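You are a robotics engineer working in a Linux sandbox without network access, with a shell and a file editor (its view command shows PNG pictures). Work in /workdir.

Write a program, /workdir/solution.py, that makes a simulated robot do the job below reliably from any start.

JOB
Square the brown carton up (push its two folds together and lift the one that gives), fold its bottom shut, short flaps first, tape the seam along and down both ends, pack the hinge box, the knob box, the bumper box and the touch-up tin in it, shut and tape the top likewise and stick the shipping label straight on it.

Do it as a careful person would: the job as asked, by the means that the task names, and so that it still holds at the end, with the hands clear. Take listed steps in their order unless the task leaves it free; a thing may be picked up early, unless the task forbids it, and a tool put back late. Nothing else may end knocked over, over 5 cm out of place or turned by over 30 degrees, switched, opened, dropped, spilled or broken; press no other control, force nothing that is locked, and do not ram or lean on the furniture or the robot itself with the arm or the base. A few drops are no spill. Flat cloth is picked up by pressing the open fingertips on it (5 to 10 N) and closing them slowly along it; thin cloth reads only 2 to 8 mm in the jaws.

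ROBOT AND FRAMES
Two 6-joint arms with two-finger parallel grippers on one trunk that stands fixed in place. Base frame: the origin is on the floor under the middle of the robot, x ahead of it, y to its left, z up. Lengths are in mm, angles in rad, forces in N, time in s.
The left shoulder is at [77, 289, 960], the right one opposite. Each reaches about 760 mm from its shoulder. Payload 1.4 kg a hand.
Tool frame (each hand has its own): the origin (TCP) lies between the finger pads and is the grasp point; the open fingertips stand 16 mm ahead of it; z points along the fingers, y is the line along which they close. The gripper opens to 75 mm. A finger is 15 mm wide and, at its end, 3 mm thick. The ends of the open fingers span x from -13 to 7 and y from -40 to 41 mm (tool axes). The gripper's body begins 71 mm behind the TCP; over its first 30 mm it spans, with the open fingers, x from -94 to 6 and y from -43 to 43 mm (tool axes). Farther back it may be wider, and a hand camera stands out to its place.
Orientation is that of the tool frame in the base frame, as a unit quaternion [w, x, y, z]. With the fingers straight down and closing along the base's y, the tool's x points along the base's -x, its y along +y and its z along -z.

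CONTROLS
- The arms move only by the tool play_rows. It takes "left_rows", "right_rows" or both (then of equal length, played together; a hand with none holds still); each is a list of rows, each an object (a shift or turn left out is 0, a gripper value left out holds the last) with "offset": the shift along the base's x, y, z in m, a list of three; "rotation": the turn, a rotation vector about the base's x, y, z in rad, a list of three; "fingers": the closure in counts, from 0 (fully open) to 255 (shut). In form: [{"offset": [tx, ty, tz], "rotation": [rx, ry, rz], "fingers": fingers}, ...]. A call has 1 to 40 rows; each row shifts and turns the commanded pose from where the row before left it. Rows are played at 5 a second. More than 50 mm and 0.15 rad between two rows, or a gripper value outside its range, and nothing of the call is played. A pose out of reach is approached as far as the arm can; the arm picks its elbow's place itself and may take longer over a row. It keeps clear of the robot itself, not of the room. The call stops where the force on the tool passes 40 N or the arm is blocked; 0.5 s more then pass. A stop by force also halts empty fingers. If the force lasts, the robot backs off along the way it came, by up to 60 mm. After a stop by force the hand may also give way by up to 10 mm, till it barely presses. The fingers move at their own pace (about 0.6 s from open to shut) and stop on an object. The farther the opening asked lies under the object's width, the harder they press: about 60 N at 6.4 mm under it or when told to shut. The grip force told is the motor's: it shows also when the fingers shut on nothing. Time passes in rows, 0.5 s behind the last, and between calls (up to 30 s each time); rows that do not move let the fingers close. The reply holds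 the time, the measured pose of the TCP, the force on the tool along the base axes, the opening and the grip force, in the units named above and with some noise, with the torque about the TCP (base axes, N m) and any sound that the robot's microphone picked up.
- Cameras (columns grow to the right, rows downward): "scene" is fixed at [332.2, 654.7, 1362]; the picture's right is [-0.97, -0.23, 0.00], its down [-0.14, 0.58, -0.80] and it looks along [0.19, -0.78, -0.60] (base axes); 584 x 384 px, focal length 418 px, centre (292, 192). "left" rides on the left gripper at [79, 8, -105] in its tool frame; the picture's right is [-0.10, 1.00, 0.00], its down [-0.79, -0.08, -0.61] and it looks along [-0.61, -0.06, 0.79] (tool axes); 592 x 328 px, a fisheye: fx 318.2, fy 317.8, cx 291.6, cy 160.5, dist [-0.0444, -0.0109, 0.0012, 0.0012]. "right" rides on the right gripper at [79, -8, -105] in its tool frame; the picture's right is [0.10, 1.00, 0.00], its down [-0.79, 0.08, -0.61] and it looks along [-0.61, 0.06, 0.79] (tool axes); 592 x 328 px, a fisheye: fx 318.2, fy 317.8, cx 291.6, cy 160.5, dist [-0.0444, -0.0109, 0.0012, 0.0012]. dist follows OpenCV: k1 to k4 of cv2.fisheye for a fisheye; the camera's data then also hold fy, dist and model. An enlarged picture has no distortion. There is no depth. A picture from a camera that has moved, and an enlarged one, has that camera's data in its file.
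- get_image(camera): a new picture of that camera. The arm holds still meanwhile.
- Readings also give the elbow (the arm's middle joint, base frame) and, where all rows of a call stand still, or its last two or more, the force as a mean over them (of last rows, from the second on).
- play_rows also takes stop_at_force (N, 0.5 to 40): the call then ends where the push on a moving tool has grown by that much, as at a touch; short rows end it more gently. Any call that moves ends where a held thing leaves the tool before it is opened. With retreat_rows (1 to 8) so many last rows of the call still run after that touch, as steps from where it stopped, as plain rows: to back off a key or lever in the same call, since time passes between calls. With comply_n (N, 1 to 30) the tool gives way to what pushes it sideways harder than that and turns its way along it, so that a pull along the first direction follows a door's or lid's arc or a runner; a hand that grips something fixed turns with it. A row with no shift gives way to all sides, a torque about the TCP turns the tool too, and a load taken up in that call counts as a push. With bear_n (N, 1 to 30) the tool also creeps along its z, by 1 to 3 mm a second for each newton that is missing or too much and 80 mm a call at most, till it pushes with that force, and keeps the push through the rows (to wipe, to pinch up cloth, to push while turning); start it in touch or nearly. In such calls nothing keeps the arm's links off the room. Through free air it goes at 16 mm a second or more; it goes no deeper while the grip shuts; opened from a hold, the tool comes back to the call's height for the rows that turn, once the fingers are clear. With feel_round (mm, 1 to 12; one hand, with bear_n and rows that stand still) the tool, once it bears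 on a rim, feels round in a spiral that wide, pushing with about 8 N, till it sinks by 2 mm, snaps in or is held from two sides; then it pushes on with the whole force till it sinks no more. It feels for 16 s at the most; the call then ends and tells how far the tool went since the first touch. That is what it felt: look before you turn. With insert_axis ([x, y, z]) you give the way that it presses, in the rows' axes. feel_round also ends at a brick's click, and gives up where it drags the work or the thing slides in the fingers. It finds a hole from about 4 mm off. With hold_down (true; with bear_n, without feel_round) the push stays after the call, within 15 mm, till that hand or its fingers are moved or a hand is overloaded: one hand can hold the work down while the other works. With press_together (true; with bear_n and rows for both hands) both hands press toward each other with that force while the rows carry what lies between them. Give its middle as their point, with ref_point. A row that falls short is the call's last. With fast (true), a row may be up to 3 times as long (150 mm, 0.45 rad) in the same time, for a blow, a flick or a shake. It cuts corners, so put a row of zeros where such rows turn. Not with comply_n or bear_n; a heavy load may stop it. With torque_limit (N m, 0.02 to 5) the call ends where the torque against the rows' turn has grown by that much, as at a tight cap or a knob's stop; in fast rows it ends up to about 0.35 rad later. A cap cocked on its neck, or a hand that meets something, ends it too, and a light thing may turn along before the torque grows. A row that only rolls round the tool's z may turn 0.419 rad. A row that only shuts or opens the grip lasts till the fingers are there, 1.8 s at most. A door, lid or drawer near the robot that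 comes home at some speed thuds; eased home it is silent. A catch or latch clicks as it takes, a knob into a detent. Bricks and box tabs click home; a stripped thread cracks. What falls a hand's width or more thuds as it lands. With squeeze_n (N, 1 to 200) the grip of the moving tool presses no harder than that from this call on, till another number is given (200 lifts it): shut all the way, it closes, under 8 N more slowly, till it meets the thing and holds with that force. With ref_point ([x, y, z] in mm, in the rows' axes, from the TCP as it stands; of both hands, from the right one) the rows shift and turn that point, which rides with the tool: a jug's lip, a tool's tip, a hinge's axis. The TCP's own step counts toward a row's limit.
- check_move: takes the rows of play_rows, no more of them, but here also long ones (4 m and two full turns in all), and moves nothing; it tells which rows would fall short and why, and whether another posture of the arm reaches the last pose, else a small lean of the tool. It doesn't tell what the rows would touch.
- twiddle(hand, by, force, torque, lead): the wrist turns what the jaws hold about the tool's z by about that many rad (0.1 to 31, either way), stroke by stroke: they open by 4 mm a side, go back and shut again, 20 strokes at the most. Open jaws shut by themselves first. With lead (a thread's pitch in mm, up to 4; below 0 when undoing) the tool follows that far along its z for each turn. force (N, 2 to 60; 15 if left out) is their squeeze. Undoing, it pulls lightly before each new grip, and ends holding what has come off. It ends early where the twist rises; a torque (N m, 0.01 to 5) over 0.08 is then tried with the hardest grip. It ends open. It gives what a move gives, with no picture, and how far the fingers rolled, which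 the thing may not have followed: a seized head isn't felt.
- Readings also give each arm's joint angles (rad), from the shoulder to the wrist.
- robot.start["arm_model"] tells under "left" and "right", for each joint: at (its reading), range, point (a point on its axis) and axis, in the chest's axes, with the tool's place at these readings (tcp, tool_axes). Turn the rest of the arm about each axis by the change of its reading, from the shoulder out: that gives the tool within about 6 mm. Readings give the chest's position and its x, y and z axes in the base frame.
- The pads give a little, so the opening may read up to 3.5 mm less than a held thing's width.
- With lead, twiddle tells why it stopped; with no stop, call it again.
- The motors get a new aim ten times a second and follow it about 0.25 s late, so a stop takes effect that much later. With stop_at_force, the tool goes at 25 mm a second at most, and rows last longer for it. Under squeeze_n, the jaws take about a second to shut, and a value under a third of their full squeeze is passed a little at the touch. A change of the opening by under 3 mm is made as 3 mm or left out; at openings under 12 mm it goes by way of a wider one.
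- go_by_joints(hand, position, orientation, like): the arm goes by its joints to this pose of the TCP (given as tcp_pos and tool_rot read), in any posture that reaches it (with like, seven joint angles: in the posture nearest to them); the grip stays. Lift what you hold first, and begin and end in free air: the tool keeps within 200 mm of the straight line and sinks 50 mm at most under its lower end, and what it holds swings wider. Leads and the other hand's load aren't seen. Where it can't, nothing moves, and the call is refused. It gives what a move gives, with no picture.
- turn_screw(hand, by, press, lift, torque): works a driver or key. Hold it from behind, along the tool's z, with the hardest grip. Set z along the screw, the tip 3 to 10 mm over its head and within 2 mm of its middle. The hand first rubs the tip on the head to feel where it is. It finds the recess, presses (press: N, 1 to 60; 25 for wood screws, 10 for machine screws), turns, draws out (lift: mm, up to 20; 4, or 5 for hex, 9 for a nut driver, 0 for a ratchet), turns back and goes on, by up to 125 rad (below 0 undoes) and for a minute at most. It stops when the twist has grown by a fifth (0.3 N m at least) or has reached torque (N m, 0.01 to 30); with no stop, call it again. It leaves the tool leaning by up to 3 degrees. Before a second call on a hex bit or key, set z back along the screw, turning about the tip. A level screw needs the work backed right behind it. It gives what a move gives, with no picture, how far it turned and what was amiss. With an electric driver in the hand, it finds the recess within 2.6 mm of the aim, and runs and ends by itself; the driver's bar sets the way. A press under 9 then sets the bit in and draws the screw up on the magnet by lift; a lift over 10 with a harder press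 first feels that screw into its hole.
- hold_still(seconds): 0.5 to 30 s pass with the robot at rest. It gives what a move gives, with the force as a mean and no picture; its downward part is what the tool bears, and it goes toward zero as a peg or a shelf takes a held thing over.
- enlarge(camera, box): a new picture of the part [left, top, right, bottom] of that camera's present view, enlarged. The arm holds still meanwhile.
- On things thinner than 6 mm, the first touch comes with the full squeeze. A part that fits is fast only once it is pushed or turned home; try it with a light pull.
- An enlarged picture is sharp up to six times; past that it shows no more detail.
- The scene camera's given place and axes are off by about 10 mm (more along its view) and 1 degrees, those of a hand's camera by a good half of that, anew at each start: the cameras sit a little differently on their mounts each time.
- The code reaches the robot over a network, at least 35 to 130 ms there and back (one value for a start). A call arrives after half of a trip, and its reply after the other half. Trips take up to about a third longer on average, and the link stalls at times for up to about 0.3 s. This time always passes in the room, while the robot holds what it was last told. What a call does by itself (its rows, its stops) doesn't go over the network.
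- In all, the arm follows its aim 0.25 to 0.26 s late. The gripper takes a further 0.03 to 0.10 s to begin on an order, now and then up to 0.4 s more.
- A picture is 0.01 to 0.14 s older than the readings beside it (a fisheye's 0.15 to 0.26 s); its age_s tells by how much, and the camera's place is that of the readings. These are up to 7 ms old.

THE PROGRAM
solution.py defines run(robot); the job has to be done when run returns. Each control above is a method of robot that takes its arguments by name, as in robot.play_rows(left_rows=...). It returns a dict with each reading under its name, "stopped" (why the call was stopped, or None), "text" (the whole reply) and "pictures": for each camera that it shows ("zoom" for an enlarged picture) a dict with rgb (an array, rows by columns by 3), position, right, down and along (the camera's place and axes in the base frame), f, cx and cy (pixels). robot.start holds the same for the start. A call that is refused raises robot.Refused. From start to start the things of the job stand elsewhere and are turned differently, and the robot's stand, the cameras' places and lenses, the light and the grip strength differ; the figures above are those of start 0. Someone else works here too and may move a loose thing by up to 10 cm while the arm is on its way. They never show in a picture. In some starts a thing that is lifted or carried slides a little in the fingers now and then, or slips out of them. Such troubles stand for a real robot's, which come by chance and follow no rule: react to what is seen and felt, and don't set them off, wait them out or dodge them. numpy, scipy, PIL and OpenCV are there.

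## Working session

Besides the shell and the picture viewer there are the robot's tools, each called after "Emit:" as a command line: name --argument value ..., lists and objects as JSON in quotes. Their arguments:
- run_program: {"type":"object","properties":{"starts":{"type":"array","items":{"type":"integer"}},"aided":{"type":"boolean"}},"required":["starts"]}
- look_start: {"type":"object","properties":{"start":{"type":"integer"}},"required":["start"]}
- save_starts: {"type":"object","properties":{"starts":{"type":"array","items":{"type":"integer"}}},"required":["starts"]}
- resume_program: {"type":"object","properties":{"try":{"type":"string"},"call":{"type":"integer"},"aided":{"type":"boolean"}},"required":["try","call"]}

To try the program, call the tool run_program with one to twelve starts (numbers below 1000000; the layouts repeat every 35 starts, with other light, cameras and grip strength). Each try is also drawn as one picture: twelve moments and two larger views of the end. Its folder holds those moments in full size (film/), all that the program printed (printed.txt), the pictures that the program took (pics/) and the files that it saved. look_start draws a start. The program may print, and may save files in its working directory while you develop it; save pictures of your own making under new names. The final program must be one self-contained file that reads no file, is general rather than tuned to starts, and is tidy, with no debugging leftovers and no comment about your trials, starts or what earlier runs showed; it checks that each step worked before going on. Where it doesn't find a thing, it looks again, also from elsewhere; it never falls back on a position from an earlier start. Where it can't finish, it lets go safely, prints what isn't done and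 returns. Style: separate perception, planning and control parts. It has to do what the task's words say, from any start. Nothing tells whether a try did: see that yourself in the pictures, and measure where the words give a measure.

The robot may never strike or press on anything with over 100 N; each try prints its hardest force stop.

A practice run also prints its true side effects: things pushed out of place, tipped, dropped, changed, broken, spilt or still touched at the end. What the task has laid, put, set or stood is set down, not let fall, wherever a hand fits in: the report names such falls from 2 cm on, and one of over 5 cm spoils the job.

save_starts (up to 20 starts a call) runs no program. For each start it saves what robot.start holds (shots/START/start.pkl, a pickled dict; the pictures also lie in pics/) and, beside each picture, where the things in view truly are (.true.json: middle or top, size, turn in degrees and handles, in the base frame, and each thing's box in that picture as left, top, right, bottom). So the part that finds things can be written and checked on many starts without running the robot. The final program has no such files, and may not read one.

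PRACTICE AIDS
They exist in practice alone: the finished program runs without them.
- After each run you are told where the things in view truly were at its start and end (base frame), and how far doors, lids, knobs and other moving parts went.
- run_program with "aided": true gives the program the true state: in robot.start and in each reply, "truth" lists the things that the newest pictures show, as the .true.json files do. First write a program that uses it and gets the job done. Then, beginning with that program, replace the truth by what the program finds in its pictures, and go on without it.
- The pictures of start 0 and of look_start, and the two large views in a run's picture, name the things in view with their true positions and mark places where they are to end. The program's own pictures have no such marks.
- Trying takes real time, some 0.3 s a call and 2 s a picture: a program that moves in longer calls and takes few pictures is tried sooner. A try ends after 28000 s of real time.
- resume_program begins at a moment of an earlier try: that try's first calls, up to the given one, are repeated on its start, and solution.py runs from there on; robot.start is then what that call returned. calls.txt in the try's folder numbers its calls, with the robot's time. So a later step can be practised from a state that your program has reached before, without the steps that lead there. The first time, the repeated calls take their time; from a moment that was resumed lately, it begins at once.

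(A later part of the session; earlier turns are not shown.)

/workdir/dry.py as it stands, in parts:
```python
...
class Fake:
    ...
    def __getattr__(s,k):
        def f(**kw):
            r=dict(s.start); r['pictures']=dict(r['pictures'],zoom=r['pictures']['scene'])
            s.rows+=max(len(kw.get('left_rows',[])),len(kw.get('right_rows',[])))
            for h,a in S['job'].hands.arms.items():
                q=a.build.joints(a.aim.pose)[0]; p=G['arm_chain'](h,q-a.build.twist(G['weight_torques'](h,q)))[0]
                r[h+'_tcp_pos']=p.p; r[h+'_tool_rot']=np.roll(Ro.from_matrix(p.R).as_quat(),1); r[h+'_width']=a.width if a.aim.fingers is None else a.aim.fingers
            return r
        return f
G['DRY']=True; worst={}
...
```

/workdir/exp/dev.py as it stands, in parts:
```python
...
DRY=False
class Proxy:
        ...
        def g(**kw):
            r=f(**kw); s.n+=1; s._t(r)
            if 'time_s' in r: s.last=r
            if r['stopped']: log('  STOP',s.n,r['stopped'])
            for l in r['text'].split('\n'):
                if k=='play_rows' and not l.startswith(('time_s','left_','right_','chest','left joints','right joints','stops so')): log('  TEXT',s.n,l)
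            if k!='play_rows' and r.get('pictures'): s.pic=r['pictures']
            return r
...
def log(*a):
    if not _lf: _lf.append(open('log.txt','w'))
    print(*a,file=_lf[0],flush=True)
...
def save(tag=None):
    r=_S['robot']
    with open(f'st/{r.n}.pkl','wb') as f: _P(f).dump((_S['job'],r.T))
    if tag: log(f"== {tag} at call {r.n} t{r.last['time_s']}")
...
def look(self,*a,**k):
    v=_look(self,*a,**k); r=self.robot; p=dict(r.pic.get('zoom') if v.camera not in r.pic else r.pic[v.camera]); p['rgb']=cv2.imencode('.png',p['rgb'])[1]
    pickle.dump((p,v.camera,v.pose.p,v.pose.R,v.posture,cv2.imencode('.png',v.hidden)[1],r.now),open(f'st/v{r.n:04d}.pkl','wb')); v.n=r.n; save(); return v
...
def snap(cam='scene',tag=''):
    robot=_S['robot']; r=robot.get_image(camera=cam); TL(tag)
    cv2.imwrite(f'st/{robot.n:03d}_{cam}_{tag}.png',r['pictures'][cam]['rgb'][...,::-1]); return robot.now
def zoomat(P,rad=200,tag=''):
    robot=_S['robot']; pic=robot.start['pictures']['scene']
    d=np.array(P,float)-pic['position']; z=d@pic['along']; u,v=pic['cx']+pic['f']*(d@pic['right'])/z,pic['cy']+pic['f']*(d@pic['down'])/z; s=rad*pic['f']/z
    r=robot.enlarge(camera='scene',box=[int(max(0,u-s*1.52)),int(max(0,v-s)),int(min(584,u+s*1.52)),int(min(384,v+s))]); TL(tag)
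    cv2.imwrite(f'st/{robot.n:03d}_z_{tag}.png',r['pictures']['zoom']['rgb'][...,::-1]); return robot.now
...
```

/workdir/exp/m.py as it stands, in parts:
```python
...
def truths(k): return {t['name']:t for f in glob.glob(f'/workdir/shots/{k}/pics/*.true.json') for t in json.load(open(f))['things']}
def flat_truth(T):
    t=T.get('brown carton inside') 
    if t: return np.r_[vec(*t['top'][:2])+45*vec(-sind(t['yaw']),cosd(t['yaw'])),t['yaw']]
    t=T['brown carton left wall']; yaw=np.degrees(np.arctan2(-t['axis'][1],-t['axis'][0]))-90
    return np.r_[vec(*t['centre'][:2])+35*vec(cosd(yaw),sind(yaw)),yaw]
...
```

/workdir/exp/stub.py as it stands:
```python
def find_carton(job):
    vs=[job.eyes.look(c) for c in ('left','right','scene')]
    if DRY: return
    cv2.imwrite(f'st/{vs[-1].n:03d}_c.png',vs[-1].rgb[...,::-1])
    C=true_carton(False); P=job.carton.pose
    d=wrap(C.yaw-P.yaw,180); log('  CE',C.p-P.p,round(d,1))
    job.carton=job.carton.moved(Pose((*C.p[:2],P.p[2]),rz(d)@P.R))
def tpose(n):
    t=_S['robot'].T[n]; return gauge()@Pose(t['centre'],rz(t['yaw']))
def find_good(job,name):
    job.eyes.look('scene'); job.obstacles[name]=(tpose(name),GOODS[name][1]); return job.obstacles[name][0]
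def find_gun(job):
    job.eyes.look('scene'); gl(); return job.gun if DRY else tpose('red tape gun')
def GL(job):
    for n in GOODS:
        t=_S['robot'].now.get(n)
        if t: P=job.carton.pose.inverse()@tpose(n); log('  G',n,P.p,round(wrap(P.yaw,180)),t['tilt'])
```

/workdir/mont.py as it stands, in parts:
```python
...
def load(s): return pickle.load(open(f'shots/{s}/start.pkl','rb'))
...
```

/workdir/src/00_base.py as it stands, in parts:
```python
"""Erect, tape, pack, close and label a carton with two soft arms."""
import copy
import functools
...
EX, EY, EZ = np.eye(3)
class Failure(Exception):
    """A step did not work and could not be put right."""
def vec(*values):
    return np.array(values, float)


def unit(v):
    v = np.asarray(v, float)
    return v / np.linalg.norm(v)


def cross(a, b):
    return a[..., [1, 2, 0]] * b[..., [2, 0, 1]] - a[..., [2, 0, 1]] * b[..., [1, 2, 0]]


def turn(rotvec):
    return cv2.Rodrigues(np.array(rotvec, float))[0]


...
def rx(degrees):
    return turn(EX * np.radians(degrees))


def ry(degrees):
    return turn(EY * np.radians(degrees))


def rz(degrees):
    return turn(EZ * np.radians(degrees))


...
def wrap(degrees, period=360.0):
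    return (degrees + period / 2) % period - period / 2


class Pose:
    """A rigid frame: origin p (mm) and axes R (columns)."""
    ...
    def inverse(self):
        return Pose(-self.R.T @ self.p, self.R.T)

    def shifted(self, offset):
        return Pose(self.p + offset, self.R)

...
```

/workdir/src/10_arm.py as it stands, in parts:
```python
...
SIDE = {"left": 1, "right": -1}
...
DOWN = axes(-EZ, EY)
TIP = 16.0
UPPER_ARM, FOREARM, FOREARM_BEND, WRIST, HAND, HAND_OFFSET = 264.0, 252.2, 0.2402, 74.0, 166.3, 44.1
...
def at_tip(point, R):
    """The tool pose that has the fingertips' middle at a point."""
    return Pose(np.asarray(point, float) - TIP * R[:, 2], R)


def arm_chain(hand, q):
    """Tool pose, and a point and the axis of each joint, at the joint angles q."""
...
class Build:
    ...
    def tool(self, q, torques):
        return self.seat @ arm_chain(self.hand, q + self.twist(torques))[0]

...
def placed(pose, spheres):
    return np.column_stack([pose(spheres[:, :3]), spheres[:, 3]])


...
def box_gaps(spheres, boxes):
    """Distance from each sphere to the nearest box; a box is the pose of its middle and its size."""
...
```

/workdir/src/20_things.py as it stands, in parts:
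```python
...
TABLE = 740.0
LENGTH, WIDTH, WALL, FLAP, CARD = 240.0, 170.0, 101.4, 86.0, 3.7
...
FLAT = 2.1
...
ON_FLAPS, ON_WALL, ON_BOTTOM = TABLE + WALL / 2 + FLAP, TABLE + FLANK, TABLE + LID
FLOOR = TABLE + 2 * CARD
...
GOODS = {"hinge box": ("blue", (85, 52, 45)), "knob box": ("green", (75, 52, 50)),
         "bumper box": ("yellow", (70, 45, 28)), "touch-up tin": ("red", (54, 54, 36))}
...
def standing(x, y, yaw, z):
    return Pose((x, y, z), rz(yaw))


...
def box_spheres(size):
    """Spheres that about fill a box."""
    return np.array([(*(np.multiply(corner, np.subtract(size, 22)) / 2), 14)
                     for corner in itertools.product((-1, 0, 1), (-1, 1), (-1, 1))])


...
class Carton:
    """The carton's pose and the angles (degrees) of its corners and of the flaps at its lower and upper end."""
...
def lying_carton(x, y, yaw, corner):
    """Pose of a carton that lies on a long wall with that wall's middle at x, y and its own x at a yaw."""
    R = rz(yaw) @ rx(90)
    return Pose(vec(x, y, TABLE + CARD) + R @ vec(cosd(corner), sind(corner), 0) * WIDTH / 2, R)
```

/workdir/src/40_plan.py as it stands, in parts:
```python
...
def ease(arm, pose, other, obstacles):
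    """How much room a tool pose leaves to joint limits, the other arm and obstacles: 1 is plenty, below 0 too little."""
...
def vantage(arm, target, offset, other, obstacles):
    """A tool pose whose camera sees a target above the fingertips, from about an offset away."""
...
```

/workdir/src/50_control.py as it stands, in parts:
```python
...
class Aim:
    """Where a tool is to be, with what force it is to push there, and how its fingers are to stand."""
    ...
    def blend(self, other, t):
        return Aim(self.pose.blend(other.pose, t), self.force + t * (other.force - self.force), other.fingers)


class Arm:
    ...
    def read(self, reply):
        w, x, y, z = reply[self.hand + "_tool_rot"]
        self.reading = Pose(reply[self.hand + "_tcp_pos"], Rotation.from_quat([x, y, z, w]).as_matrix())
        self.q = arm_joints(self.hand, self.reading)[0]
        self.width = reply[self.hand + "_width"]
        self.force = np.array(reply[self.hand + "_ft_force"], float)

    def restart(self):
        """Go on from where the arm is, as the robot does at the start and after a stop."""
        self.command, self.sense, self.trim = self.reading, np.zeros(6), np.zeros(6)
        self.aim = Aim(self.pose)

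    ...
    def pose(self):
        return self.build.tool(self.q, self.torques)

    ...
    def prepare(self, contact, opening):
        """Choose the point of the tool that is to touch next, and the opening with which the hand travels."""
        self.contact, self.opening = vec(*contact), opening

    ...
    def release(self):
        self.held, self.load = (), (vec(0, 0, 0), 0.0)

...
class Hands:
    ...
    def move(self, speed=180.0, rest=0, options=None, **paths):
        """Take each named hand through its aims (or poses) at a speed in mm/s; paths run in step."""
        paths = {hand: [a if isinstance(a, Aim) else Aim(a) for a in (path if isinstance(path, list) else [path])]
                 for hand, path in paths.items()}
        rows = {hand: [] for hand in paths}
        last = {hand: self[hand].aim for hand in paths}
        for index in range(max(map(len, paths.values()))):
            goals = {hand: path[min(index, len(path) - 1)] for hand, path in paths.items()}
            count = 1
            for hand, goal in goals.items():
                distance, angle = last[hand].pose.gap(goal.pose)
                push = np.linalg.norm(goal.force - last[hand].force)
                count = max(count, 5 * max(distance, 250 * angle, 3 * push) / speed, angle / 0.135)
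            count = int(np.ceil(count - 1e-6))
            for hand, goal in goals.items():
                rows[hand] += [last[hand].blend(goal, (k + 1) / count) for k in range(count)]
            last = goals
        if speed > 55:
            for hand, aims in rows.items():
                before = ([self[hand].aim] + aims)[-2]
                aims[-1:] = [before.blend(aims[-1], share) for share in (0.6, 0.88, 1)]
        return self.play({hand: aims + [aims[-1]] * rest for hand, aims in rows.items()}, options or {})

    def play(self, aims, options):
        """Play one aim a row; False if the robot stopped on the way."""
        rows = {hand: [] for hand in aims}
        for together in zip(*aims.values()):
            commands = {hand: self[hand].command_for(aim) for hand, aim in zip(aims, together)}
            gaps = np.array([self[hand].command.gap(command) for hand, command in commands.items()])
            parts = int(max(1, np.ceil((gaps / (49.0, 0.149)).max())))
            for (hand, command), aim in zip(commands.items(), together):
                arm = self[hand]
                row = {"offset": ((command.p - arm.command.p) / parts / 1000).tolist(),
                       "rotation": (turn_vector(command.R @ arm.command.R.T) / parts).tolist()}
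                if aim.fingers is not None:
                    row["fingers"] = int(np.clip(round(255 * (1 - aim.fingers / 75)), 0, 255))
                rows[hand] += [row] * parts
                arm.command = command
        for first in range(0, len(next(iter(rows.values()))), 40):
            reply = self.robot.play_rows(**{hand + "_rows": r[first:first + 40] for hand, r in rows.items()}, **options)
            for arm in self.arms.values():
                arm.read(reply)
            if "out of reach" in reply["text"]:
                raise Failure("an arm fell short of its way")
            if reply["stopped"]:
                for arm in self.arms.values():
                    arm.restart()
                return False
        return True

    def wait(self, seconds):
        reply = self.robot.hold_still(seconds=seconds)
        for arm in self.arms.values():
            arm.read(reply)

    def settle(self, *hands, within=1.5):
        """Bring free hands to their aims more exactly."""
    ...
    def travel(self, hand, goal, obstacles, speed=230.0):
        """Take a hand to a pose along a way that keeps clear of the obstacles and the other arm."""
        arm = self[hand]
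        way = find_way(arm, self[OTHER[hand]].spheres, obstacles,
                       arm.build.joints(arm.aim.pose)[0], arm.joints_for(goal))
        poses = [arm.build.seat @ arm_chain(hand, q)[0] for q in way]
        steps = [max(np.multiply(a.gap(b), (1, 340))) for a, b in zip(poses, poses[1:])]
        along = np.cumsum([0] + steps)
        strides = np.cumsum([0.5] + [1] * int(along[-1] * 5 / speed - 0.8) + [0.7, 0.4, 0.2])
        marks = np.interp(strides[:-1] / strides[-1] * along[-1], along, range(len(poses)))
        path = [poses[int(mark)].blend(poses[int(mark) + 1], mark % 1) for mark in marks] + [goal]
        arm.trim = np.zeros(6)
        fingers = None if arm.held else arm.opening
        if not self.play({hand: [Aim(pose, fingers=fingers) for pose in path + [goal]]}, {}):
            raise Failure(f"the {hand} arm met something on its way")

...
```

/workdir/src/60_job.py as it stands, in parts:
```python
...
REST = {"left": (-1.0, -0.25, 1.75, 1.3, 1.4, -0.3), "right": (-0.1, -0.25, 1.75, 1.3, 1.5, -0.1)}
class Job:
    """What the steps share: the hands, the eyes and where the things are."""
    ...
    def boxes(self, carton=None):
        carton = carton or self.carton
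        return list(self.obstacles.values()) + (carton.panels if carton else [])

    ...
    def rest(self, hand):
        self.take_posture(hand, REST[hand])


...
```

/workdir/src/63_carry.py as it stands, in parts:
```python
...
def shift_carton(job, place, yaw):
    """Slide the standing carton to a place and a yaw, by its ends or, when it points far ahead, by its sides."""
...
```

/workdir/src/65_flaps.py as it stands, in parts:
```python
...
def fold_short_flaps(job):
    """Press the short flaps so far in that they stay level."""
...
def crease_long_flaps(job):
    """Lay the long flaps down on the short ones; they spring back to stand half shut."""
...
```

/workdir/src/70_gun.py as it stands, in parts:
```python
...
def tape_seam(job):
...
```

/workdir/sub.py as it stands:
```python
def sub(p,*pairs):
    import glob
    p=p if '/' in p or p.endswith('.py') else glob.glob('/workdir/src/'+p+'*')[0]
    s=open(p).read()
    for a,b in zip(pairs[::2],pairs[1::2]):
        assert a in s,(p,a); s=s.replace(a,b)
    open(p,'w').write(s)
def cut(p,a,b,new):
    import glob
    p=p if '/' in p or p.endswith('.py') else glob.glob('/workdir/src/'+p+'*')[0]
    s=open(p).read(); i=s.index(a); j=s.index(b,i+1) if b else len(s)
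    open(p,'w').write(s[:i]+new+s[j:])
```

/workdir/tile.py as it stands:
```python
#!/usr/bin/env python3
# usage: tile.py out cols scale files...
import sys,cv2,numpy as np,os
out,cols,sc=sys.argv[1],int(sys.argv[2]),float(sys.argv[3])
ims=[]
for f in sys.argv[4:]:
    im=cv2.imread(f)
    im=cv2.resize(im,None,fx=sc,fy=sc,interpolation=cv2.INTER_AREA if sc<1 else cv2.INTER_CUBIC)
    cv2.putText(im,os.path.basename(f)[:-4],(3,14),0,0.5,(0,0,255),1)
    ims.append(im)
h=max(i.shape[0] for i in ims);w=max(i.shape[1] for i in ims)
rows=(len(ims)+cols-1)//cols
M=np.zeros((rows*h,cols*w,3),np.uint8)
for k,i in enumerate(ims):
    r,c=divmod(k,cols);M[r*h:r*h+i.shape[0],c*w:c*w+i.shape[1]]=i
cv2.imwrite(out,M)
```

```bash
cd /workdir && cat > src/45_plangoods.py <<'E'
# ----------------------------------------------------------------------------
# Planning: grips and places for the goods
# ----------------------------------------------------------------------------

BITE = 16.0
SHOULDER = vec(60, -300, 0)


def reach_of(pose):
    """Distance (mm) and heading (degrees) of a place from the right shoulder."""
    x, y, _ = pose.p - SHOULDER
    return np.hypot(x, y), np.degrees(np.arctan2(y, x))


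class GoodsPlanner:
    """Finds how the right hand can move one of the goods among the other things."""

    def __init__(self, job, name):
        self.job, self.arm = job, copy.copy(job.hands.right)
        self.pose, self.size = job.obstacles[name]
        self.round = self.size[0] == self.size[1]
        self.opening = min(75, self.size[1] + 20)
        self.others = [box for key, box in job.obstacles.items() if key != name]
        self.now = self.others + job.carton.panels
        self.later = self.others + Carton(job.places["pack"]).panels
        self.left = job.hands.left.spheres

    def fits(self, tool, obstacles, opening):
        self.arm.prepare((0, 0, 40), opening)
        return all(ease(self.arm, tool.shifted(shift), self.left, obstacles) > 0.4
                   for shift in (0, 30 * EZ, -50 * tool.R[:, 2]))

    def grips(self, pose, obstacles, leans=((0, 0),)):
        """The tool's poses in the good's frame that fit at a place, for some pitches and rolls."""
        for (pitch, roll), turned in itertools.product(leans, range(0, 360, 30 if self.round else 180)):
            grip = at_tip(EZ * (self.size[2] / 2 - BITE), rz(turned) @ rx(roll) @ ry(pitch) @ DOWN)
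            if self.fits(pose @ grip, obstacles, self.opening):
                yield grip, at_tip(grip((0, 0, TIP)), rz(turned) @ ry(pitch) @ DOWN)

    def gap(self, pose, boxes, spare=(0, 0, 0)):
        return box_gaps(placed(pose, box_spheres(np.add(self.size, spare))), boxes).min()

    def ready(self, pose):
        """Whether the good is out of the way there, and can be taken from straight above when it is packed."""
        return self.gap(pose, self.job.reserved) > 0 and any(self.grips(pose, self.later))

    def spots(self):
        """Free places on the table, the most out of the way first."""
        places = itertools.product(np.arange(self.job.edge + 32, 600, 16), np.arange(-620, -120, 16))
        for x, y in sorted(places, key=lambda place: place[1] + 0.6 * place[0]):
            middle = np.array([(x, y, self.pose.p[2], 28)])
            if box_gaps(middle, self.now + self.job.reserved)[0] > 0:
                for yaw in range(0, 360, 30):
                    spot = standing(x, y, yaw, self.pose.p[2])
                    if self.gap(spot, self.job.reserved) > 4 and self.gap(spot, self.now, (14, 36, 0)) > 4:
                        yield spot

    def relocation(self):
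        """A grip, the way in which it comes to hold the good, and a place where the good is ready; or None."""
        leans = sorted(itertools.product(range(-48, 49, 12), (0, -9, 9)), key=lambda lean: abs(lean[0]) + 3 * abs(lean[1]))
        grips = list(itertools.islice(self.grips(self.pose, self.now, leans), 2))
        for spot in self.spots() if grips else ():
            for grip, hold in grips:
                if self.fits(spot @ hold, self.now, self.opening) and self.ready(spot):
                    return grip, hold, spot
        return None

    def drag(self):
        """An opening, the tool's pose on the good's top and a place that is better to reach; or None."""
        def awkwardness(pose):
            distance, heading = reach_of(pose)
            return max(distance + (0 if self.round else abs(wrap(pose.yaw - heading, 180))), 480)

        least = min(5, self.gap(self.pose, self.now) - 2)
        goals = [Pose(self.pose.p + rz(heading)[:, 0] * length, rz(twist) @ self.pose.R) for length, twist, heading
                 in itertools.product((35, 60, 90, 130), (0, -25, 25, -50, 50), range(90, 300, 15))]
        for goal in sorted(goals, key=awkwardness):
            if awkwardness(goal) > awkwardness(self.pose) - 15:
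                break
            if any(self.gap(self.pose.blend(goal, share), self.now) < least for share in (1, 0.8, 0.6, 0.4, 0.2)):
                continue
            styles = ((32, 0),) if self.pose.gap(goal)[1] > 0.1 else ((32, 0), (0, 60), (0, -60))
            for (opening, roll), lean, swing in itertools.product(styles, (20, 35, 45, 53, 62, 70), (0, -25, 25)):
                R = rz(reach_of(self.pose)[1] + swing) @ ry(-lean) @ rz(roll) @ DOWN
                touch = self.pose.inverse() @ Pose(self.pose.p + EZ * self.size[2] / 2, R) @ Pose((-5, 0, -TIP))
                if all(self.fits(pose @ touch, self.now, opening) for pose in (self.pose, goal)):
                    return opening, touch, goal
        return None


def next_move(job, names):
    """The planner of a good that is not yet ready, with its relocation or else its drag; None when all are ready."""
    planners = {name: GoodsPlanner(job, name) for name in sorted(names, key=lambda name: reach_of(job.obstacles[name][0]))}
    waiting = {name: planner for name, planner in planners.items() if not planner.ready(planner.pose)}
    for method, (name, planner) in itertools.product((GoodsPlanner.relocation, GoodsPlanner.drag), waiting.items()):
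        plan = method(planner)
        if plan:
            return name, method, plan
    if waiting:
        raise Failure(f"the {' and the '.join(waiting)} cannot be brought within reach")
    return None


def work_places(edge, gun):
    """Where the carton is turned, packed and taped, and the room that this takes on the table."""
    x, y = max(410, edge + 100), np.clip(gun.p[1] - 360, -15, 55)
    near = max(410, edge + 75)
    places = {"turn": (x, y), "tape": (max(417, edge + 90), min(y, 25)),
              "pack": standing(near, min(y, np.interp(near, (412, 450), (25, 0))), 114, ON_BOTTOM)}
    reserved = [(Pose((x, y + 30, TABLE)), (296, 430, 300)), (Pose((x + 27, y, TABLE)), (125, 556, 300))]
    return places, reserved


E
cat > exp/lay2.py <<'E'
exec(open('/workdir/exp/m.py').read())
import time
OFF={'orange':(0,0),'green':(50,58),'red':(110,0),'yellow':(170,58)}
BLK={2:(320,-508),8:(320,-558),12:(270,-508),15:(320,-558),20:(320,-508),26:(270,-608),29:(270,-608),34:(320,-558)}
def fake_job(k):
    st=pickle.load(open(f'/workdir/shots/{k}/start.pkl','rb')); T=truths(k)
    class R: start=st
    job=Job(R); b=[np.array(T[c+' profile block']['centre'][:2])-o for c,o in OFF.items() if c+' profile block' in T]; b=b[0] if b else vec(*BLK[k])
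    for h in SIDE: a=job.hands[h]; a.q=vec(*REST[h]); a.reading=arm_chain(h,a.q)[0]; a.restart()
    job.edge=b[0]-95; l=T['shipping label']; job.label=Pose(l['centre'],rz(l['yaw']+90))
    job.obstacles={'leaflet':(Pose((job.edge+400+75,200,740),ry(20)),(150,500,700)),'blocks':(Pose((b[0]+110,b[1]-131,761)),(300,400,42)),'feeder':(job.label@Pose((26,0,-38)),(120,118,75))}
    for n in GOODS: job.obstacles[n]=(Pose(T[n]['centre'],rz(T[n]['yaw'])),GOODS[n][1])
    job.place=flat_truth(T); job.carton=Carton(lying_carton(*job.place,FLAT),FLAT)
    job.gun=Pose((b[0]+124,b[1]+960,769),rz(5)); job.places,job.reserved=work_places(job.edge,job.gun)
    return job
E
cat > exp/c13.py <<'E'
exec(open('exp/lay2.py').read())
for k in map(int,sys.argv[1:]) if sys.argv[1:] else range(35):
    job=fake_job(k); out=[]; t=time.time()
    try:
        for i in range(10):
            m=next_move(job,GOODS)
            if not m: break
            n,me,p=m; job.obstacles[n]=(p[2],GOODS[n][1]); g=p[0] if me.__name__[0]=='r' else p[1]
            out.append('%s%s%d'%(n[0],'' if me.__name__[0]=='r' else '-DRAG%d-'%p[0],np.degrees(np.arccos(min(1,-g.R[2,2])))))
    except Failure as e: out.append('FAIL '+str(e))
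    print(k,*out,'%.0fs'%(time.time()-t),flush=True)
E
python3 exp/c13.py | paste - - -
```

```text
0 h0 k0 t24 0s	1 h0 b25 0s	2 h0 k36 0s
3 k0 h0 0s	4 t0 b25 FAIL the hinge box cannot be brought within reach 1s	5 b24 t-DRAG32-45 t36 0s
6 h0 b11 k24 0s	7 h0 k11 0s	8 h0 0s
9 t0 h0 b11 k24 0s	10 h0 t0 b0 0s	11 k0 h11 b-DRAG32-35 b-DRAG32-35 b11 0s
12 h0 b-DRAG0-35 b-DRAG32-20 FAIL the bumper box cannot be brought within reach 0s	13 h0 b0 0s	14 k0 b11 h24 t-DRAG32-52 t48 0s
15 b24 0s	16 h0 b0 0s	17 h0 b-DRAG0-45 b-DRAG32-45 b-DRAG32-45 FAIL the bumper box cannot be brought within reach 0s
18 h0 b0 t24 k36 0s	19 h0 b11 0s	20 h0 b-DRAG32-35 b11 t-DRAG32-45 t0 0s
21 b0 k11 t24 h36 0s	22 h0 k24 h8 FAIL the bumper box cannot be brought within reach 1s	23 h0 b36 0s
24 k0 h11 b8 t24 0s	25 h0 b0 0s	26 h0 k25 t11 0s
27 h0 b8 0s	28 b11 k24 h24 b11 0s	29 h0 t0 b24 0s
30 h0 b24 0s	31 k0 h0 t24 b-DRAG32-45 b11 0s	32 k0 h11 b24 0s
33 h0 k0 b24 0s	34 h0 b-DRAG32-35 b36 0s	
```

```bash
cd /workdir && cat >> exp/lay2.py <<'E'
def draw(job,f,trail=()):
    im=np.full((380,560,3),255,np.uint8); px=lambda p:(int((480-p[1])/2),int((880-p[0])/2))
    def rect(b,col,t=1): cv2.polylines(im,[cv2.convexHull(np.array([px(p) for p in b[0](np.array(list(itertools.product((-.5,.5),repeat=3)))*b[1])]))],True,col,t)
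    for b in job.reserved: rect(b,(200,200,255))
    for b in job.carton.panels: rect(b,(60,130,180))
    cols=dict(zip(GOODS,((255,0,0),(0,160,0),(0,200,220),(0,0,255))))
    for n,b in job.obstacles.items(): rect(b,cols.get(n,(90,90,90)),2)
    for n,b in trail: rect(b,cols[n])
    cv2.line(im,px((job.edge,480)),px((job.edge,-700)),(0,0,0)); cv2.circle(im,px((60,-300)),270,(150,150,150)); cv2.imwrite(f,im)
E
python3 - <<'E'
from sub import *
sub('exp/c13.py','out=[];','out=[]; tr=[];','n,me,p=m;','n,me,p=m; tr.append((n,job.obstacles[n]));','    print(k,',"    draw(job,f'v/p{k:02d}.png',tr); print(k,")
E
python3 exp/c13.py 4 12 17 22 24 28 >/dev/null; ./tile.py v/a.png 3 1 v/p04.png v/p12.png v/p17.png v/p22.png v/p24.png v/p28.png
```

```text
(no output)
```

View /workdir/v/a.png

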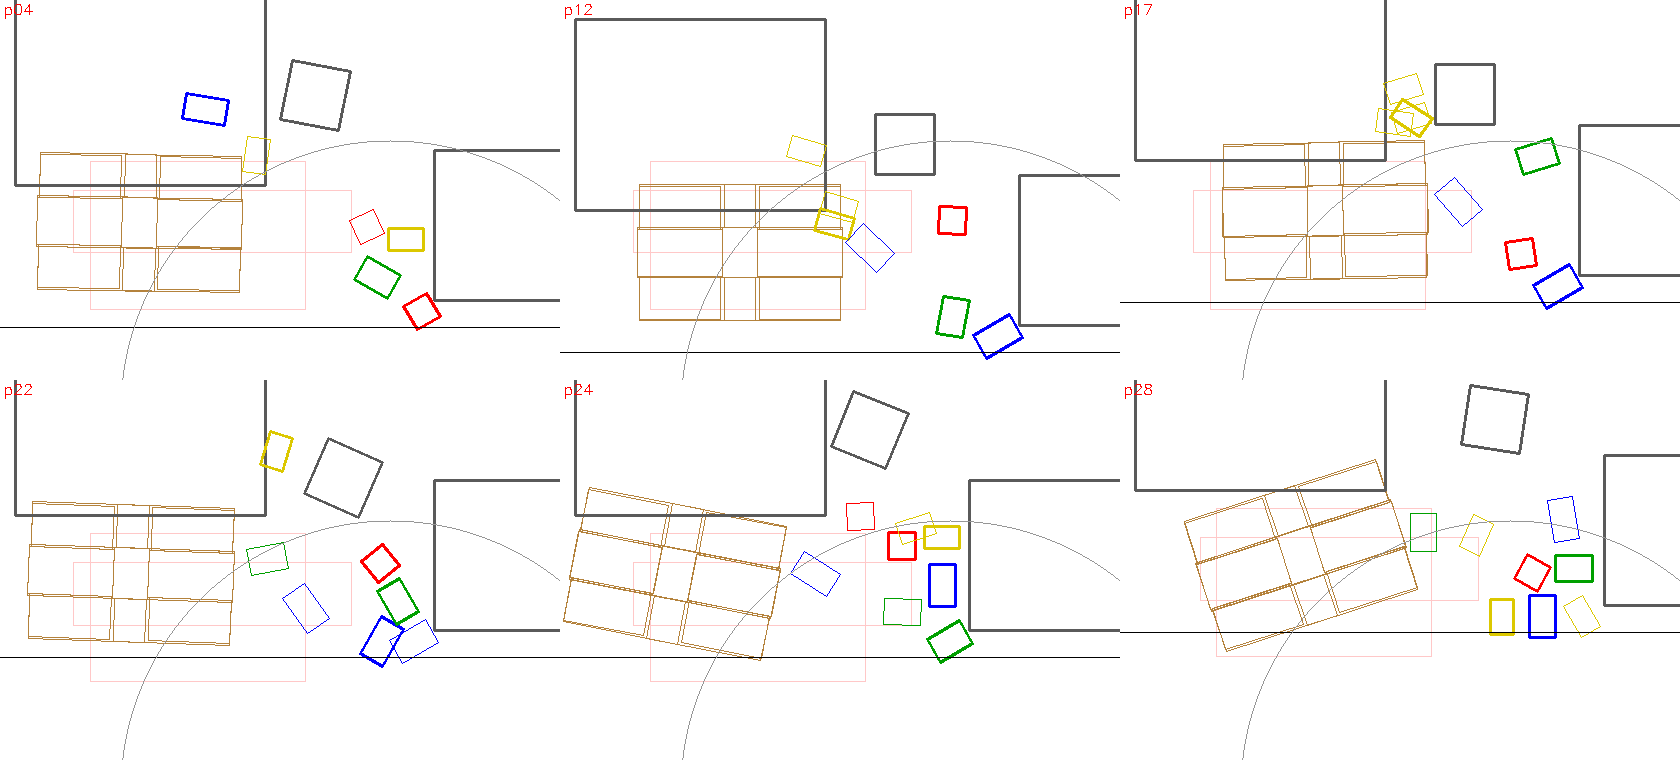

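```bash
cd /workdir && python3 - <<'E'
from sub import *
sub('45','''        places = itertools.product(np.arange(self.job.edge + 32, 600, 16), np.arange(-620, -120, 16))
''','''        places = itertools.product(np.arange(self.job.edge + 42, 600, 16), np.arange(-620, -120, 16))
        kept = self.job.reserved + [(pose, np.add(size, FINGER_ROOM)) for pose, size in self.others if size[0] < 100]
''','self.gap(spot, self.job.reserved) > 4 and self.gap(spot, self.now, (14, 36, 0)) > 4','self.gap(spot, kept) > 4 and self.gap(spot, self.now, FINGER_ROOM) > 4',
'BITE = 16.0\n','BITE = 16.0\nFINGER_ROOM = (14, 36, 0)\n')
E
cat > src/75_goods.py <<'E'
GOOD_WEIGHT = 1.0


def take_good(job, name, grip, hold):
    """Grip a good and lift it a little; False if it was not where it had been seen or was missed."""
    hands, arm = job.hands, job.hands.right
    planned, size = job.obstacles[name]
    back = Pose(-52 * EZ)
    arm.prepare((0, 0, TIP), min(75, size[1] + 20))
    job.travel("right", planned @ grip @ back)
    pose = find_good(job, name)
    if max(np.divide(pose.gap(planned), (15, 0.25))) > 1:
        return False
    hands.move(70, right=pose @ grip @ Pose(-28 * EZ))
    hands.settle("right", within=2)
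    hands.move(50, right=pose @ grip)
    hands.settle("right")
    hands.grip(35, right=0)
    if abs(arm.width - size[1] + 1.5) > 4:
        hands.grip(right=arm.opening)
        hands.move(80, right=pose @ grip @ back)
        return False
    del job.obstacles[name]
    arm.hold(hold.inverse(), box_spheres(size), GOOD_WEIGHT)
    hands.move(80, right=(pose @ grip).shifted(30 * EZ))
    return True


def leave_good(job, name, tool, spare):
    """Set the held good down from just above its place and open the fingers by some mm."""
    hands, arm = job.hands, job.hands.right
    hands.move(80, right=tool.shifted(12 * EZ))
    hands.settle("right")
    hands.move(35, right=[tool, Aim(tool, -(GOOD_WEIGHT + 0.5) * EZ)])
    arm.release()
    arm.aim = Aim(tool)
    arm.opening = GOODS[name][1][1] + spare
    hands.grip(right=arm.opening)


def relocate_good(job, name, grip, hold, spot):
    if take_good(job, name, grip, hold):
        job.travel("right", (spot @ hold).shifted(30 * EZ))
        leave_good(job, name, spot @ hold, 16)
        job.hands.move(90, right=spot @ hold @ Pose(-52 * EZ))
        job.obstacles[name] = (spot, GOODS[name][1])
        find_good(job, name)


def drag_good(job, name, opening, touch, goal):
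    """Draw a good over the table with the fingertips pressed on its top."""
    hands, planned = job.hands, job.obstacles[name][0]
    hands.right.prepare((5, 0, TIP), opening)
    job.travel("right", (planned @ touch @ Pose(-25 * EZ)).shifted(18 * EZ))
    pose = find_good(job, name)
    if max(np.divide(pose.gap(planned), (15, 0.25))) < 1:
        hands.move(60, right=(pose @ touch).shifted(10 * EZ))
        hands.settle("right", within=2.5)
        hands.move(45, rest=1, right=[pose @ touch] + [Aim(pose.blend(goal, share) @ touch, -4 * EZ) for share in (0, 0, 0.5, 1)])
        hands.move(60, right=[(goal @ touch).shifted(15 * EZ), (goal @ touch @ Pose(-25 * EZ)).shifted(22 * EZ)])
        job.obstacles[name] = (goal, GOODS[name][1])
        find_good(job, name)


def gather_goods(job, names):
    """Bring the goods out of the carton's way and within easy reach."""
    for _ in range(14):
        move = next_move(job, names)
        if move is None:
            return
        name, method, plan = move
        log("  MOVE", name, method.__name__, plan[2].p, round(plan[2].yaw))
        (relocate_good if method is GoodsPlanner.relocation else drag_good)(job, name, *plan)
    raise Failure("the goods do not stay where they are put")


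def inside(job, across, height, along=0):
    """The right tool's pose in or above the open carton; it leans so that the wrist passes the flaps."""
    carton = job.carton.pose
    point = np.r_[carton((along, across, 0))[:2], height]
    high = turn(cross(unit((point - SHOULDER) * (1, 1, 0)), EZ) * np.interp(height, (850, 980), (0, 0.27)))
    low = np.interp(height, (768, 782), (1, 0)) * np.degrees((40 - across) / (HAND + TIP))
    return at_tip(point, high @ carton.R @ rx(-low) @ rz(180) @ DOWN)


def pack_good(job, name, across, support, nudge=0):
    """Set a good down in the carton, and push it on toward a long wall."""
    hands, size = job.hands, GOODS[name][1]
    for _ in range(4):
        gather_goods(job, [name])
        planner = GoodsPlanner(job, name)
        grips = next(planner.grips(planner.pose, planner.now), None)
        if grips and take_good(job, name, *grips):
            break
    else:
        raise Failure(f"the {name} could not be picked up")
    seat, rim = support + size[2] - BITE, ON_BOTTOM + WALL / 2 + FLAP
    entry = np.clip(across, -15, 15)
    job.travel("right", inside(job, entry, rim + 22 + size[2] - BITE))
    hands.move(110, right=[inside(job, entry, height) for height in (910, 860)])
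    hands.settle("right", within=2)
    hands.move(80, right=inside(job, across, max(seat + 20, 815)))
    leave_good(job, name, inside(job, across, seat), 7)
    above = seat + BITE + 12
    hands.move(70, right=inside(job, across, above))
    if nudge:
        side, low = np.sign(nudge), max(seat, 763)
        behind = across - side * (size[1] / 2 + 15)
        hands.move(70, right=[Aim(inside(job, behind, above), fingers=0)] * 2 + [inside(job, behind, low)])
        hands.settle("right", within=2.5)
        hands.move(40, rest=1, right=inside(job, nudge - side * (size[1] / 2 + 4.5), low))
        hands.move(70, right=inside(job, 12 * side, low + 15))
    hands.move(140, right=[inside(job, 0, height) for height in (850, 910, rim + 30)])


E
cat > exp/e36.py <<'E'
exec(open('/workdir/exp/stub.py').read())
if DRY: find_good=lambda job,n: job.obstacles[n][0]
def main(robot,job,H):
    job.edge=225; job.places,job.reserved=work_places(225,Pose((444,402,0)))
    gather_goods(job,GOODS); save('gathered')
    for n,a,s,g in (('knob box',-27,FLOOR,-59),('bumper box',22,FLOOR-2,62),('hinge box',6,FLOOR,0),('touch-up tin',6,FLOOR+45,0)):
        pack_good(job,n,a,s,g); job.payload+=1
        H.right.prepare((0,0,TIP),75); job.travel('right',vantage(H.right,job.carton.pose((0,0,-20)),vec(0,-20,330),H.left.spheres,job.boxes())); snap('right'); GL(job); find_carton(job); save(n)
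    assert fold_short_flaps(job); find_carton(job); save('short')
    shift_carton(job,job.places['tape'],45); find_carton(job); save('az45')
    assert crease_long_flaps(job); find_carton(job); save('long')
    shift_carton(job,job.places['tape'],29); job.rest('left'); find_carton(job); save('az29')
    tape_seam(job); job.rest('left'); zoomat(job.carton.pose.p,150); save('taped')
E
python3 - <<'E'
from sub import *
cut('50','            if "out of reach" in reply','    def wait','''            if reply["stopped"] or "out of reach" in reply["text"]:
                for hand in rows:
                    self.take_over(hand, bool(reply["stopped"]))
                raise Failure("an arm was held up on its way")

    def take_over(self, hand, at_reading):
        """Get to know an arm's command again after a call that ended early."""
        arm = self[hand]
        arm.restart()
        if not at_reading:
            x, y, z, w = Rotation.from_matrix(arm.command.R).as_quat().tolist()
            with contextlib.suppress(self.robot.Refused):
                arm.read(self.robot.go_by_joints(hand=hand, position=arm.command.p.tolist(), orientation=[w, x, y, z]))

''')
sub('50','''        if not self.play({hand: [Aim(pose, fingers=fingers) for pose in path + [goal]]}, {}):
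            raise Failure(f"the {hand} arm met something on its way")''','''        self.play({hand: [Aim(pose, fingers=fingers) for pose in path + [goal]]}, {})''','return self.play','self.play','Play one aim a row; False if the robot stopped on the way.','Play one aim a row.')
sub('00','import copy','import contextlib\nimport copy')
E
./mk e36 053_start8 322 | cut -c1-200
```

```text
~~~~~^^^^^^^^^^^^^^^^^^
  File "/workdir/solution.py", line 1400, in relocate_good
    if take_good(job, name, grip, hold):
       ~~~~~~~~~^^^^^^^^^^^^^^^^^^^^^^^
  File "/workdir/solution.py", line 1368, in take_good
    job.travel("right", planned @ grip @ back)
    ~~~~~~~~~~^^^^^^^^^^^^^^^^^^^^^^^^^^^^^^^^
  File "/workdir/solution.py", line 1085, in travel
    self.hands.travel(hand, goal, self.boxes())
    ~~~~~~~~~~~~~~~~~^^^^^^^^^^^^^^^^^^^^^^^^^^
  File "/workdir/solution.py", line 1044, in travel
    path = [poses[int(mark)].blend(poses[int(mark) + 1], mark % 1) for mark in marks] + [goal]
                                   ~~~~~^^^^^^^^^^^^^^^
IndexError: list index out of range

GAPS {} GUARD {}
dry ok, rows 64
```

```bash
cd /workdir && python3 - <<'E'
from sub import *
sub('50','along = np.cumsum([0] + steps)','along = np.cumsum(np.r_[0, np.maximum(steps, 1e-3)])')
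sub('dry.py',"            return r\n        return f","                if kw.get('squeeze_n')==35 and h=='right' or a.held: r[h+'_width']=a.opening-21.5 if h=='right' else 21\n            return r\n        return f")
E
./mk e36 053_start8 322 | cut -c1-200
```

```text
Traceback (most recent call last):
  File "/workdir/solution.py", line 1550, in run
    try: main(robot,job,job.hands)
         ~~~~^^^^^^^^^^^^^^^^^^^^^
  File "/workdir/solution.py", line 1587, in main
    gather_goods(job,GOODS); save('gathered')
    ~~~~~~~~~~~~^^^^^^^^^^^
  File "/workdir/solution.py", line 1432, in gather_goods
    raise Failure("the goods do not stay where they are put")
<run_path>.Failure: the goods do not stay where they are put

GAPS {} GUARD {}
dry ok, rows 810
```

```bash
cd /workdir && grep MOVE /tmp/dry/log.txt | head -8;  grep -E "^#" /tmp/dry/log.txt | head -8 | cut -c1-140
```

```text
  MOVE hinge box relocation [ 267. -332.  762.] -120
  MOVE hinge box relocation [ 267. -332.  762.] -120
  MOVE hinge box relocation [ 267. -332.  762.] -120
  MOVE hinge box relocation [ 267. -332.  762.] -120
  MOVE hinge box relocation [ 267. -332.  762.] -120
  MOVE hinge box relocation [ 267. -332.  762.] -120
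  MOVE hinge box relocation [ 267. -332.  762.] -120
  MOVE hinge box relocation [ 267. -332.  762.] -120
#323 t0.0 r aim [ 317.1 -196.6  819.4] err [ 1.3 -0.9  0.9] [-0.  -0.2 -0.3] P [-0.1  0.1 -1.9] w 72
#325 t0.0 r aim [ 321.6 -194.6  795.9] err [ 1.1 -0.2  0.9] [ 0.2 -0.1 -0.1] P [-0.  -0.  -1.9] w 72
#327 t0.0 r aim [ 327.  -192.4  768.5] err [ 1.2 -0.2  0.9] [ 0.2 -0.1 -0.1] P [-0.  -0.  -1.9] w 72
#329 t0.0 r aim [ 327.  -192.4  768.5] err [ 1.2 -0.2  0.9] [ 0.2 -0.1 -0.1] P [-0.  -0.  -1.9] w 50.5
#330 t0.0 r aim [ 327.  -192.4  798.5] err [-0.7 -0.8 -1. ] [ 0.   0.2 -0.1] P [-0.   0.  -0.5] w 50.5
#331 t0.0 r aim [ 267.  -332.   798.5] err [-1.   0.6 -0.2] [-0.1  0.1  0.1] P [ 0.1 -0.1 -1.4] w 50.5
#332 t0.0 r aim [ 267.  -332.   780.5] err [0.8 0.4 0.6] [-0.1 -0.1  0.1] P [-0.  -0.1 -2.2] w 50.5
#334 t0.0 r aim [ 267.  -332.   768.5] err [1.  0.3 0.6] [-0.1 -0.1  0.1] P [-0.1 -0.2 -3.7] w 50.5
```

```bash
cd /workdir && python3 - <<'E'
from sub import *
sub('exp/stub.py',"def find_good(job,name):\n","def find_good(job,name):\n    if DRY: return job.obstacles[name][0]\n    job.eyes.look('right')\n")
E
./mk e36 053_start8 322 | cut -c1-200;  grep MOVE /tmp/dry/log.txt
```

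```text
  LEAN [-1.4  2.9 -4.1  6.1 -2.2  1.4  0.7 -0.9 -0.  -1.8 -5.7 -2.1] [ 1.   1.   1.   1.   1.   1.   0.8  0.3 -0.   1.   1.   1.   1.   1.   1.   0.8 
  LEAN [-2.7  0.9  1.5 -5.2  3.   1.   4.9 -1.5 -4.7  5.9 -7.  -8. ] [1 1 1 1 1 1 1 1 1 1 1 1]
  LEAN [ 0.  -0.6  0.  -0.8  0.   0.   3.8  4.4  6.8  0.   8.9  0. ] [1 1 1 1 1 1 1 1 1 1 1 1 1 1]
  LEAN [-4.8 -8.3  1.2 -4.2 -0.7 -0.5  4.1  0.1  5.9  1.1  6.2  4.3] [1 1 1 1 1 1 1 1 1 1 1 1]
GAPS {} GUARD {}
dry ok, rows 1272
  MOVE hinge box relocation [ 267. -332.  762.] -120
```

Emit:
resume_program --try "053_start8" --call 322 --aided true

```text
start 8: the program ran to its end; ended at 779 s after 109 calls; force stops 0; side effects: none; picture: runs/054_start8/film.png
truly, at the start (base frame, mm): brown carton middle [425.0, 155.0, 742.0], turned -90.0 degrees; hinge box middle [325.0, -199.0, 762.0], turned -158.0 degrees; brown carton inside top [380.0, 155.0, 828.0], turned -90.0 degrees; knob box middle [343.0, -383.0, 765.0], turned -12.0 degrees; bumper box middle [368.0, -297.0, 754.0], turned 104.0 degrees; touch-up tin middle [454.0, -314.0, 758.0], turned -143.0 degrees; shipping label middle [615.0, -260.0, 815.0], turned -90.0 degrees; brown carton front bottom flap middle [331.0, 155.0, 742.0], turned to 0.0 degrees (shut 90.0, open 0.0); brown carton left bottom flap middle [335.0, 190.0, 749.0], turned to 0.0 degrees (shut 90.0, open 0.0); brown carton back bottom flap middle [331.0, -15.0, 752.0], turned to 0.0 degrees (shut 90.0, open 0.0); brown carton left wall middle [425.0, 190.0, 749.0], turned to 2.0 degrees (shut 90.0, open 0.0); brown carton back wall middle [425.0, -15.0, 752.0], turned to 178.0 degrees (shut 90.0, open 0.0); brown carton front top flap middle [519.0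, 155.0, 742.0], turned to 0.0 degrees (shut 90.0, open 0.0); brown carton left top flap middle [515.0, 190.0, 749.0], turned to 0.0 degrees (shut 90.0, open 0.0); brown carton back top flap middle [519.0, -15.0, 752.0], turned to 0.0 degrees (shut 90.0, open 0.0); red tape gun middle [444.0, 402.0, 769.0], turned 5.0 degrees
truly, at the end (base frame, mm): brown carton middle [493.0, 50.0, 792.0], turned -66.0 degrees; hinge box middle [261.0, -339.0, 762.0], turned -121.0 degrees; knob box middle [465.0, 40.0, 771.0], turned -66.0 degrees; bumper box middle [361.0, -3.0, 757.0], turned -67.0 degrees; touch-up tin middle [454.0, -314.0, 758.0], turned -143.0 degrees; shipping label middle [615.0, -260.0, 815.0], turned -90.0 degrees; green profile block middle [370.0, -500.0, 761.0], turned -90.0 degrees; orange profile block middle [320.0, -558.0, 761.0], turned -90.0 degrees; red profile block middle [430.0, -558.0, 761.0], turned -90.0 degrees; yellow profile block middle [490.0, -500.0, 761.0], turned -90.0 degrees; brown carton right wall middle [462.0, -94.0, 792.0], turned to 92.1 degrees (shut 90.0, open 0.0); brown carton right top flap middle [462.0, -94.0, 882.0], turned to -0.0 degrees (shut 90.0, open 0.0); brown carton back wall middle [332.0, -14.0, 792.0], turned to 87.9 degrees (shut 90.0, open 0.0); brown carton back top flap middle [333.0, -14.0, 886.0], turned to 0.8 degrees (shut 90.0, open 0.0); brown carton right bottom flap middle [446.0, -54.0, 746.0], turned to 89.9 degrees (shut 90.0, open 0.0); purple profile block middle [540.0, -558.0, 761.0], turned -90.0 degrees
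truly, parts that move: brown carton front bottom flap turns from 90 (shut) to 0 (open) degrees: 0 at the start, 0 to 90.3 on the way, 90.2 at the end; brown carton left bottom flap turns from 90 (shut) to 0 (open) degrees: 0 at the start, 0 to 90.8 on the way, 89.9 at the end; brown carton back bottom flap turns from 90 (shut) to 0 (open) degrees: 0 at the start, 0 to 90.2 on the way, 90 at the end; brown carton left wall turns from 90 (shut) to 0 (open) degrees: 2 at the start, 2 to 92.1 on the way, 92.1 at the end; brown carton back wall turns from 90 (shut) to 0 (open) degrees: 178 at the start, 87.9 to 178 on the way, 87.9 at the end; brown carton front top flap turns from 90 (shut) to 0 (open) degrees: 0 at the start, 0 to 0.9 on the way, 0.9 at the end; brown carton left top flap turns from 90 (shut) to 0 (open) degrees: 0 at the start, 0 to 0 on the way, -0 at the end; brown carton back top flap turns from 90 (shut) to 0 (open) degrees: 0 at the start, 0 to 0.8 on the way, 0.8 at the end
```

```bash
cd /workdir && W=130 ./last 'STOP|TEXT|==|ERR|  CE|Fail|  G |FOLD|HOLD|  R ' 5 0.6
```

```text
runs/054_start8/
== gathered at call 345 t651.7
  G hinge box [-266.5  281.6  -30.6] -55 0
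  G knob box [ -0.8 -57.  -21.6] 0 3
  G bumper box [-270.9  166.7  -38.6] -10 0
  G touch-up tin [-320.8   94.7  -34.6] -77 0
  CE [ 0.9 -0.  -0.3] 0.3
== knob box at call 384 t706.3
  TEXT 408 the right forearm leant on something, up to 5 N
  G hinge box [-264.8  283.7  -30.6] -55 0
  G knob box [ -0.7 -56.2 -21.6] 0 3
  G bumper box [  2.1  56.3 -35.6] -1 0
  G touch-up tin [-320.    97.1  -34.6] -77 0
  CE [-0.6 -0.1 -0.3] -0.1
== bumper box at call 421 t762.9
  TEXT 430 right hand out of reach, approached as far as the arm can: row 2 (row 2: the arm would meet the robot's body; short by 
ERROR y", line 1451, in pack_good
    raise Failure("an arm was held up on its way")
<run_path>.Failure: an arm was held up on its way
```

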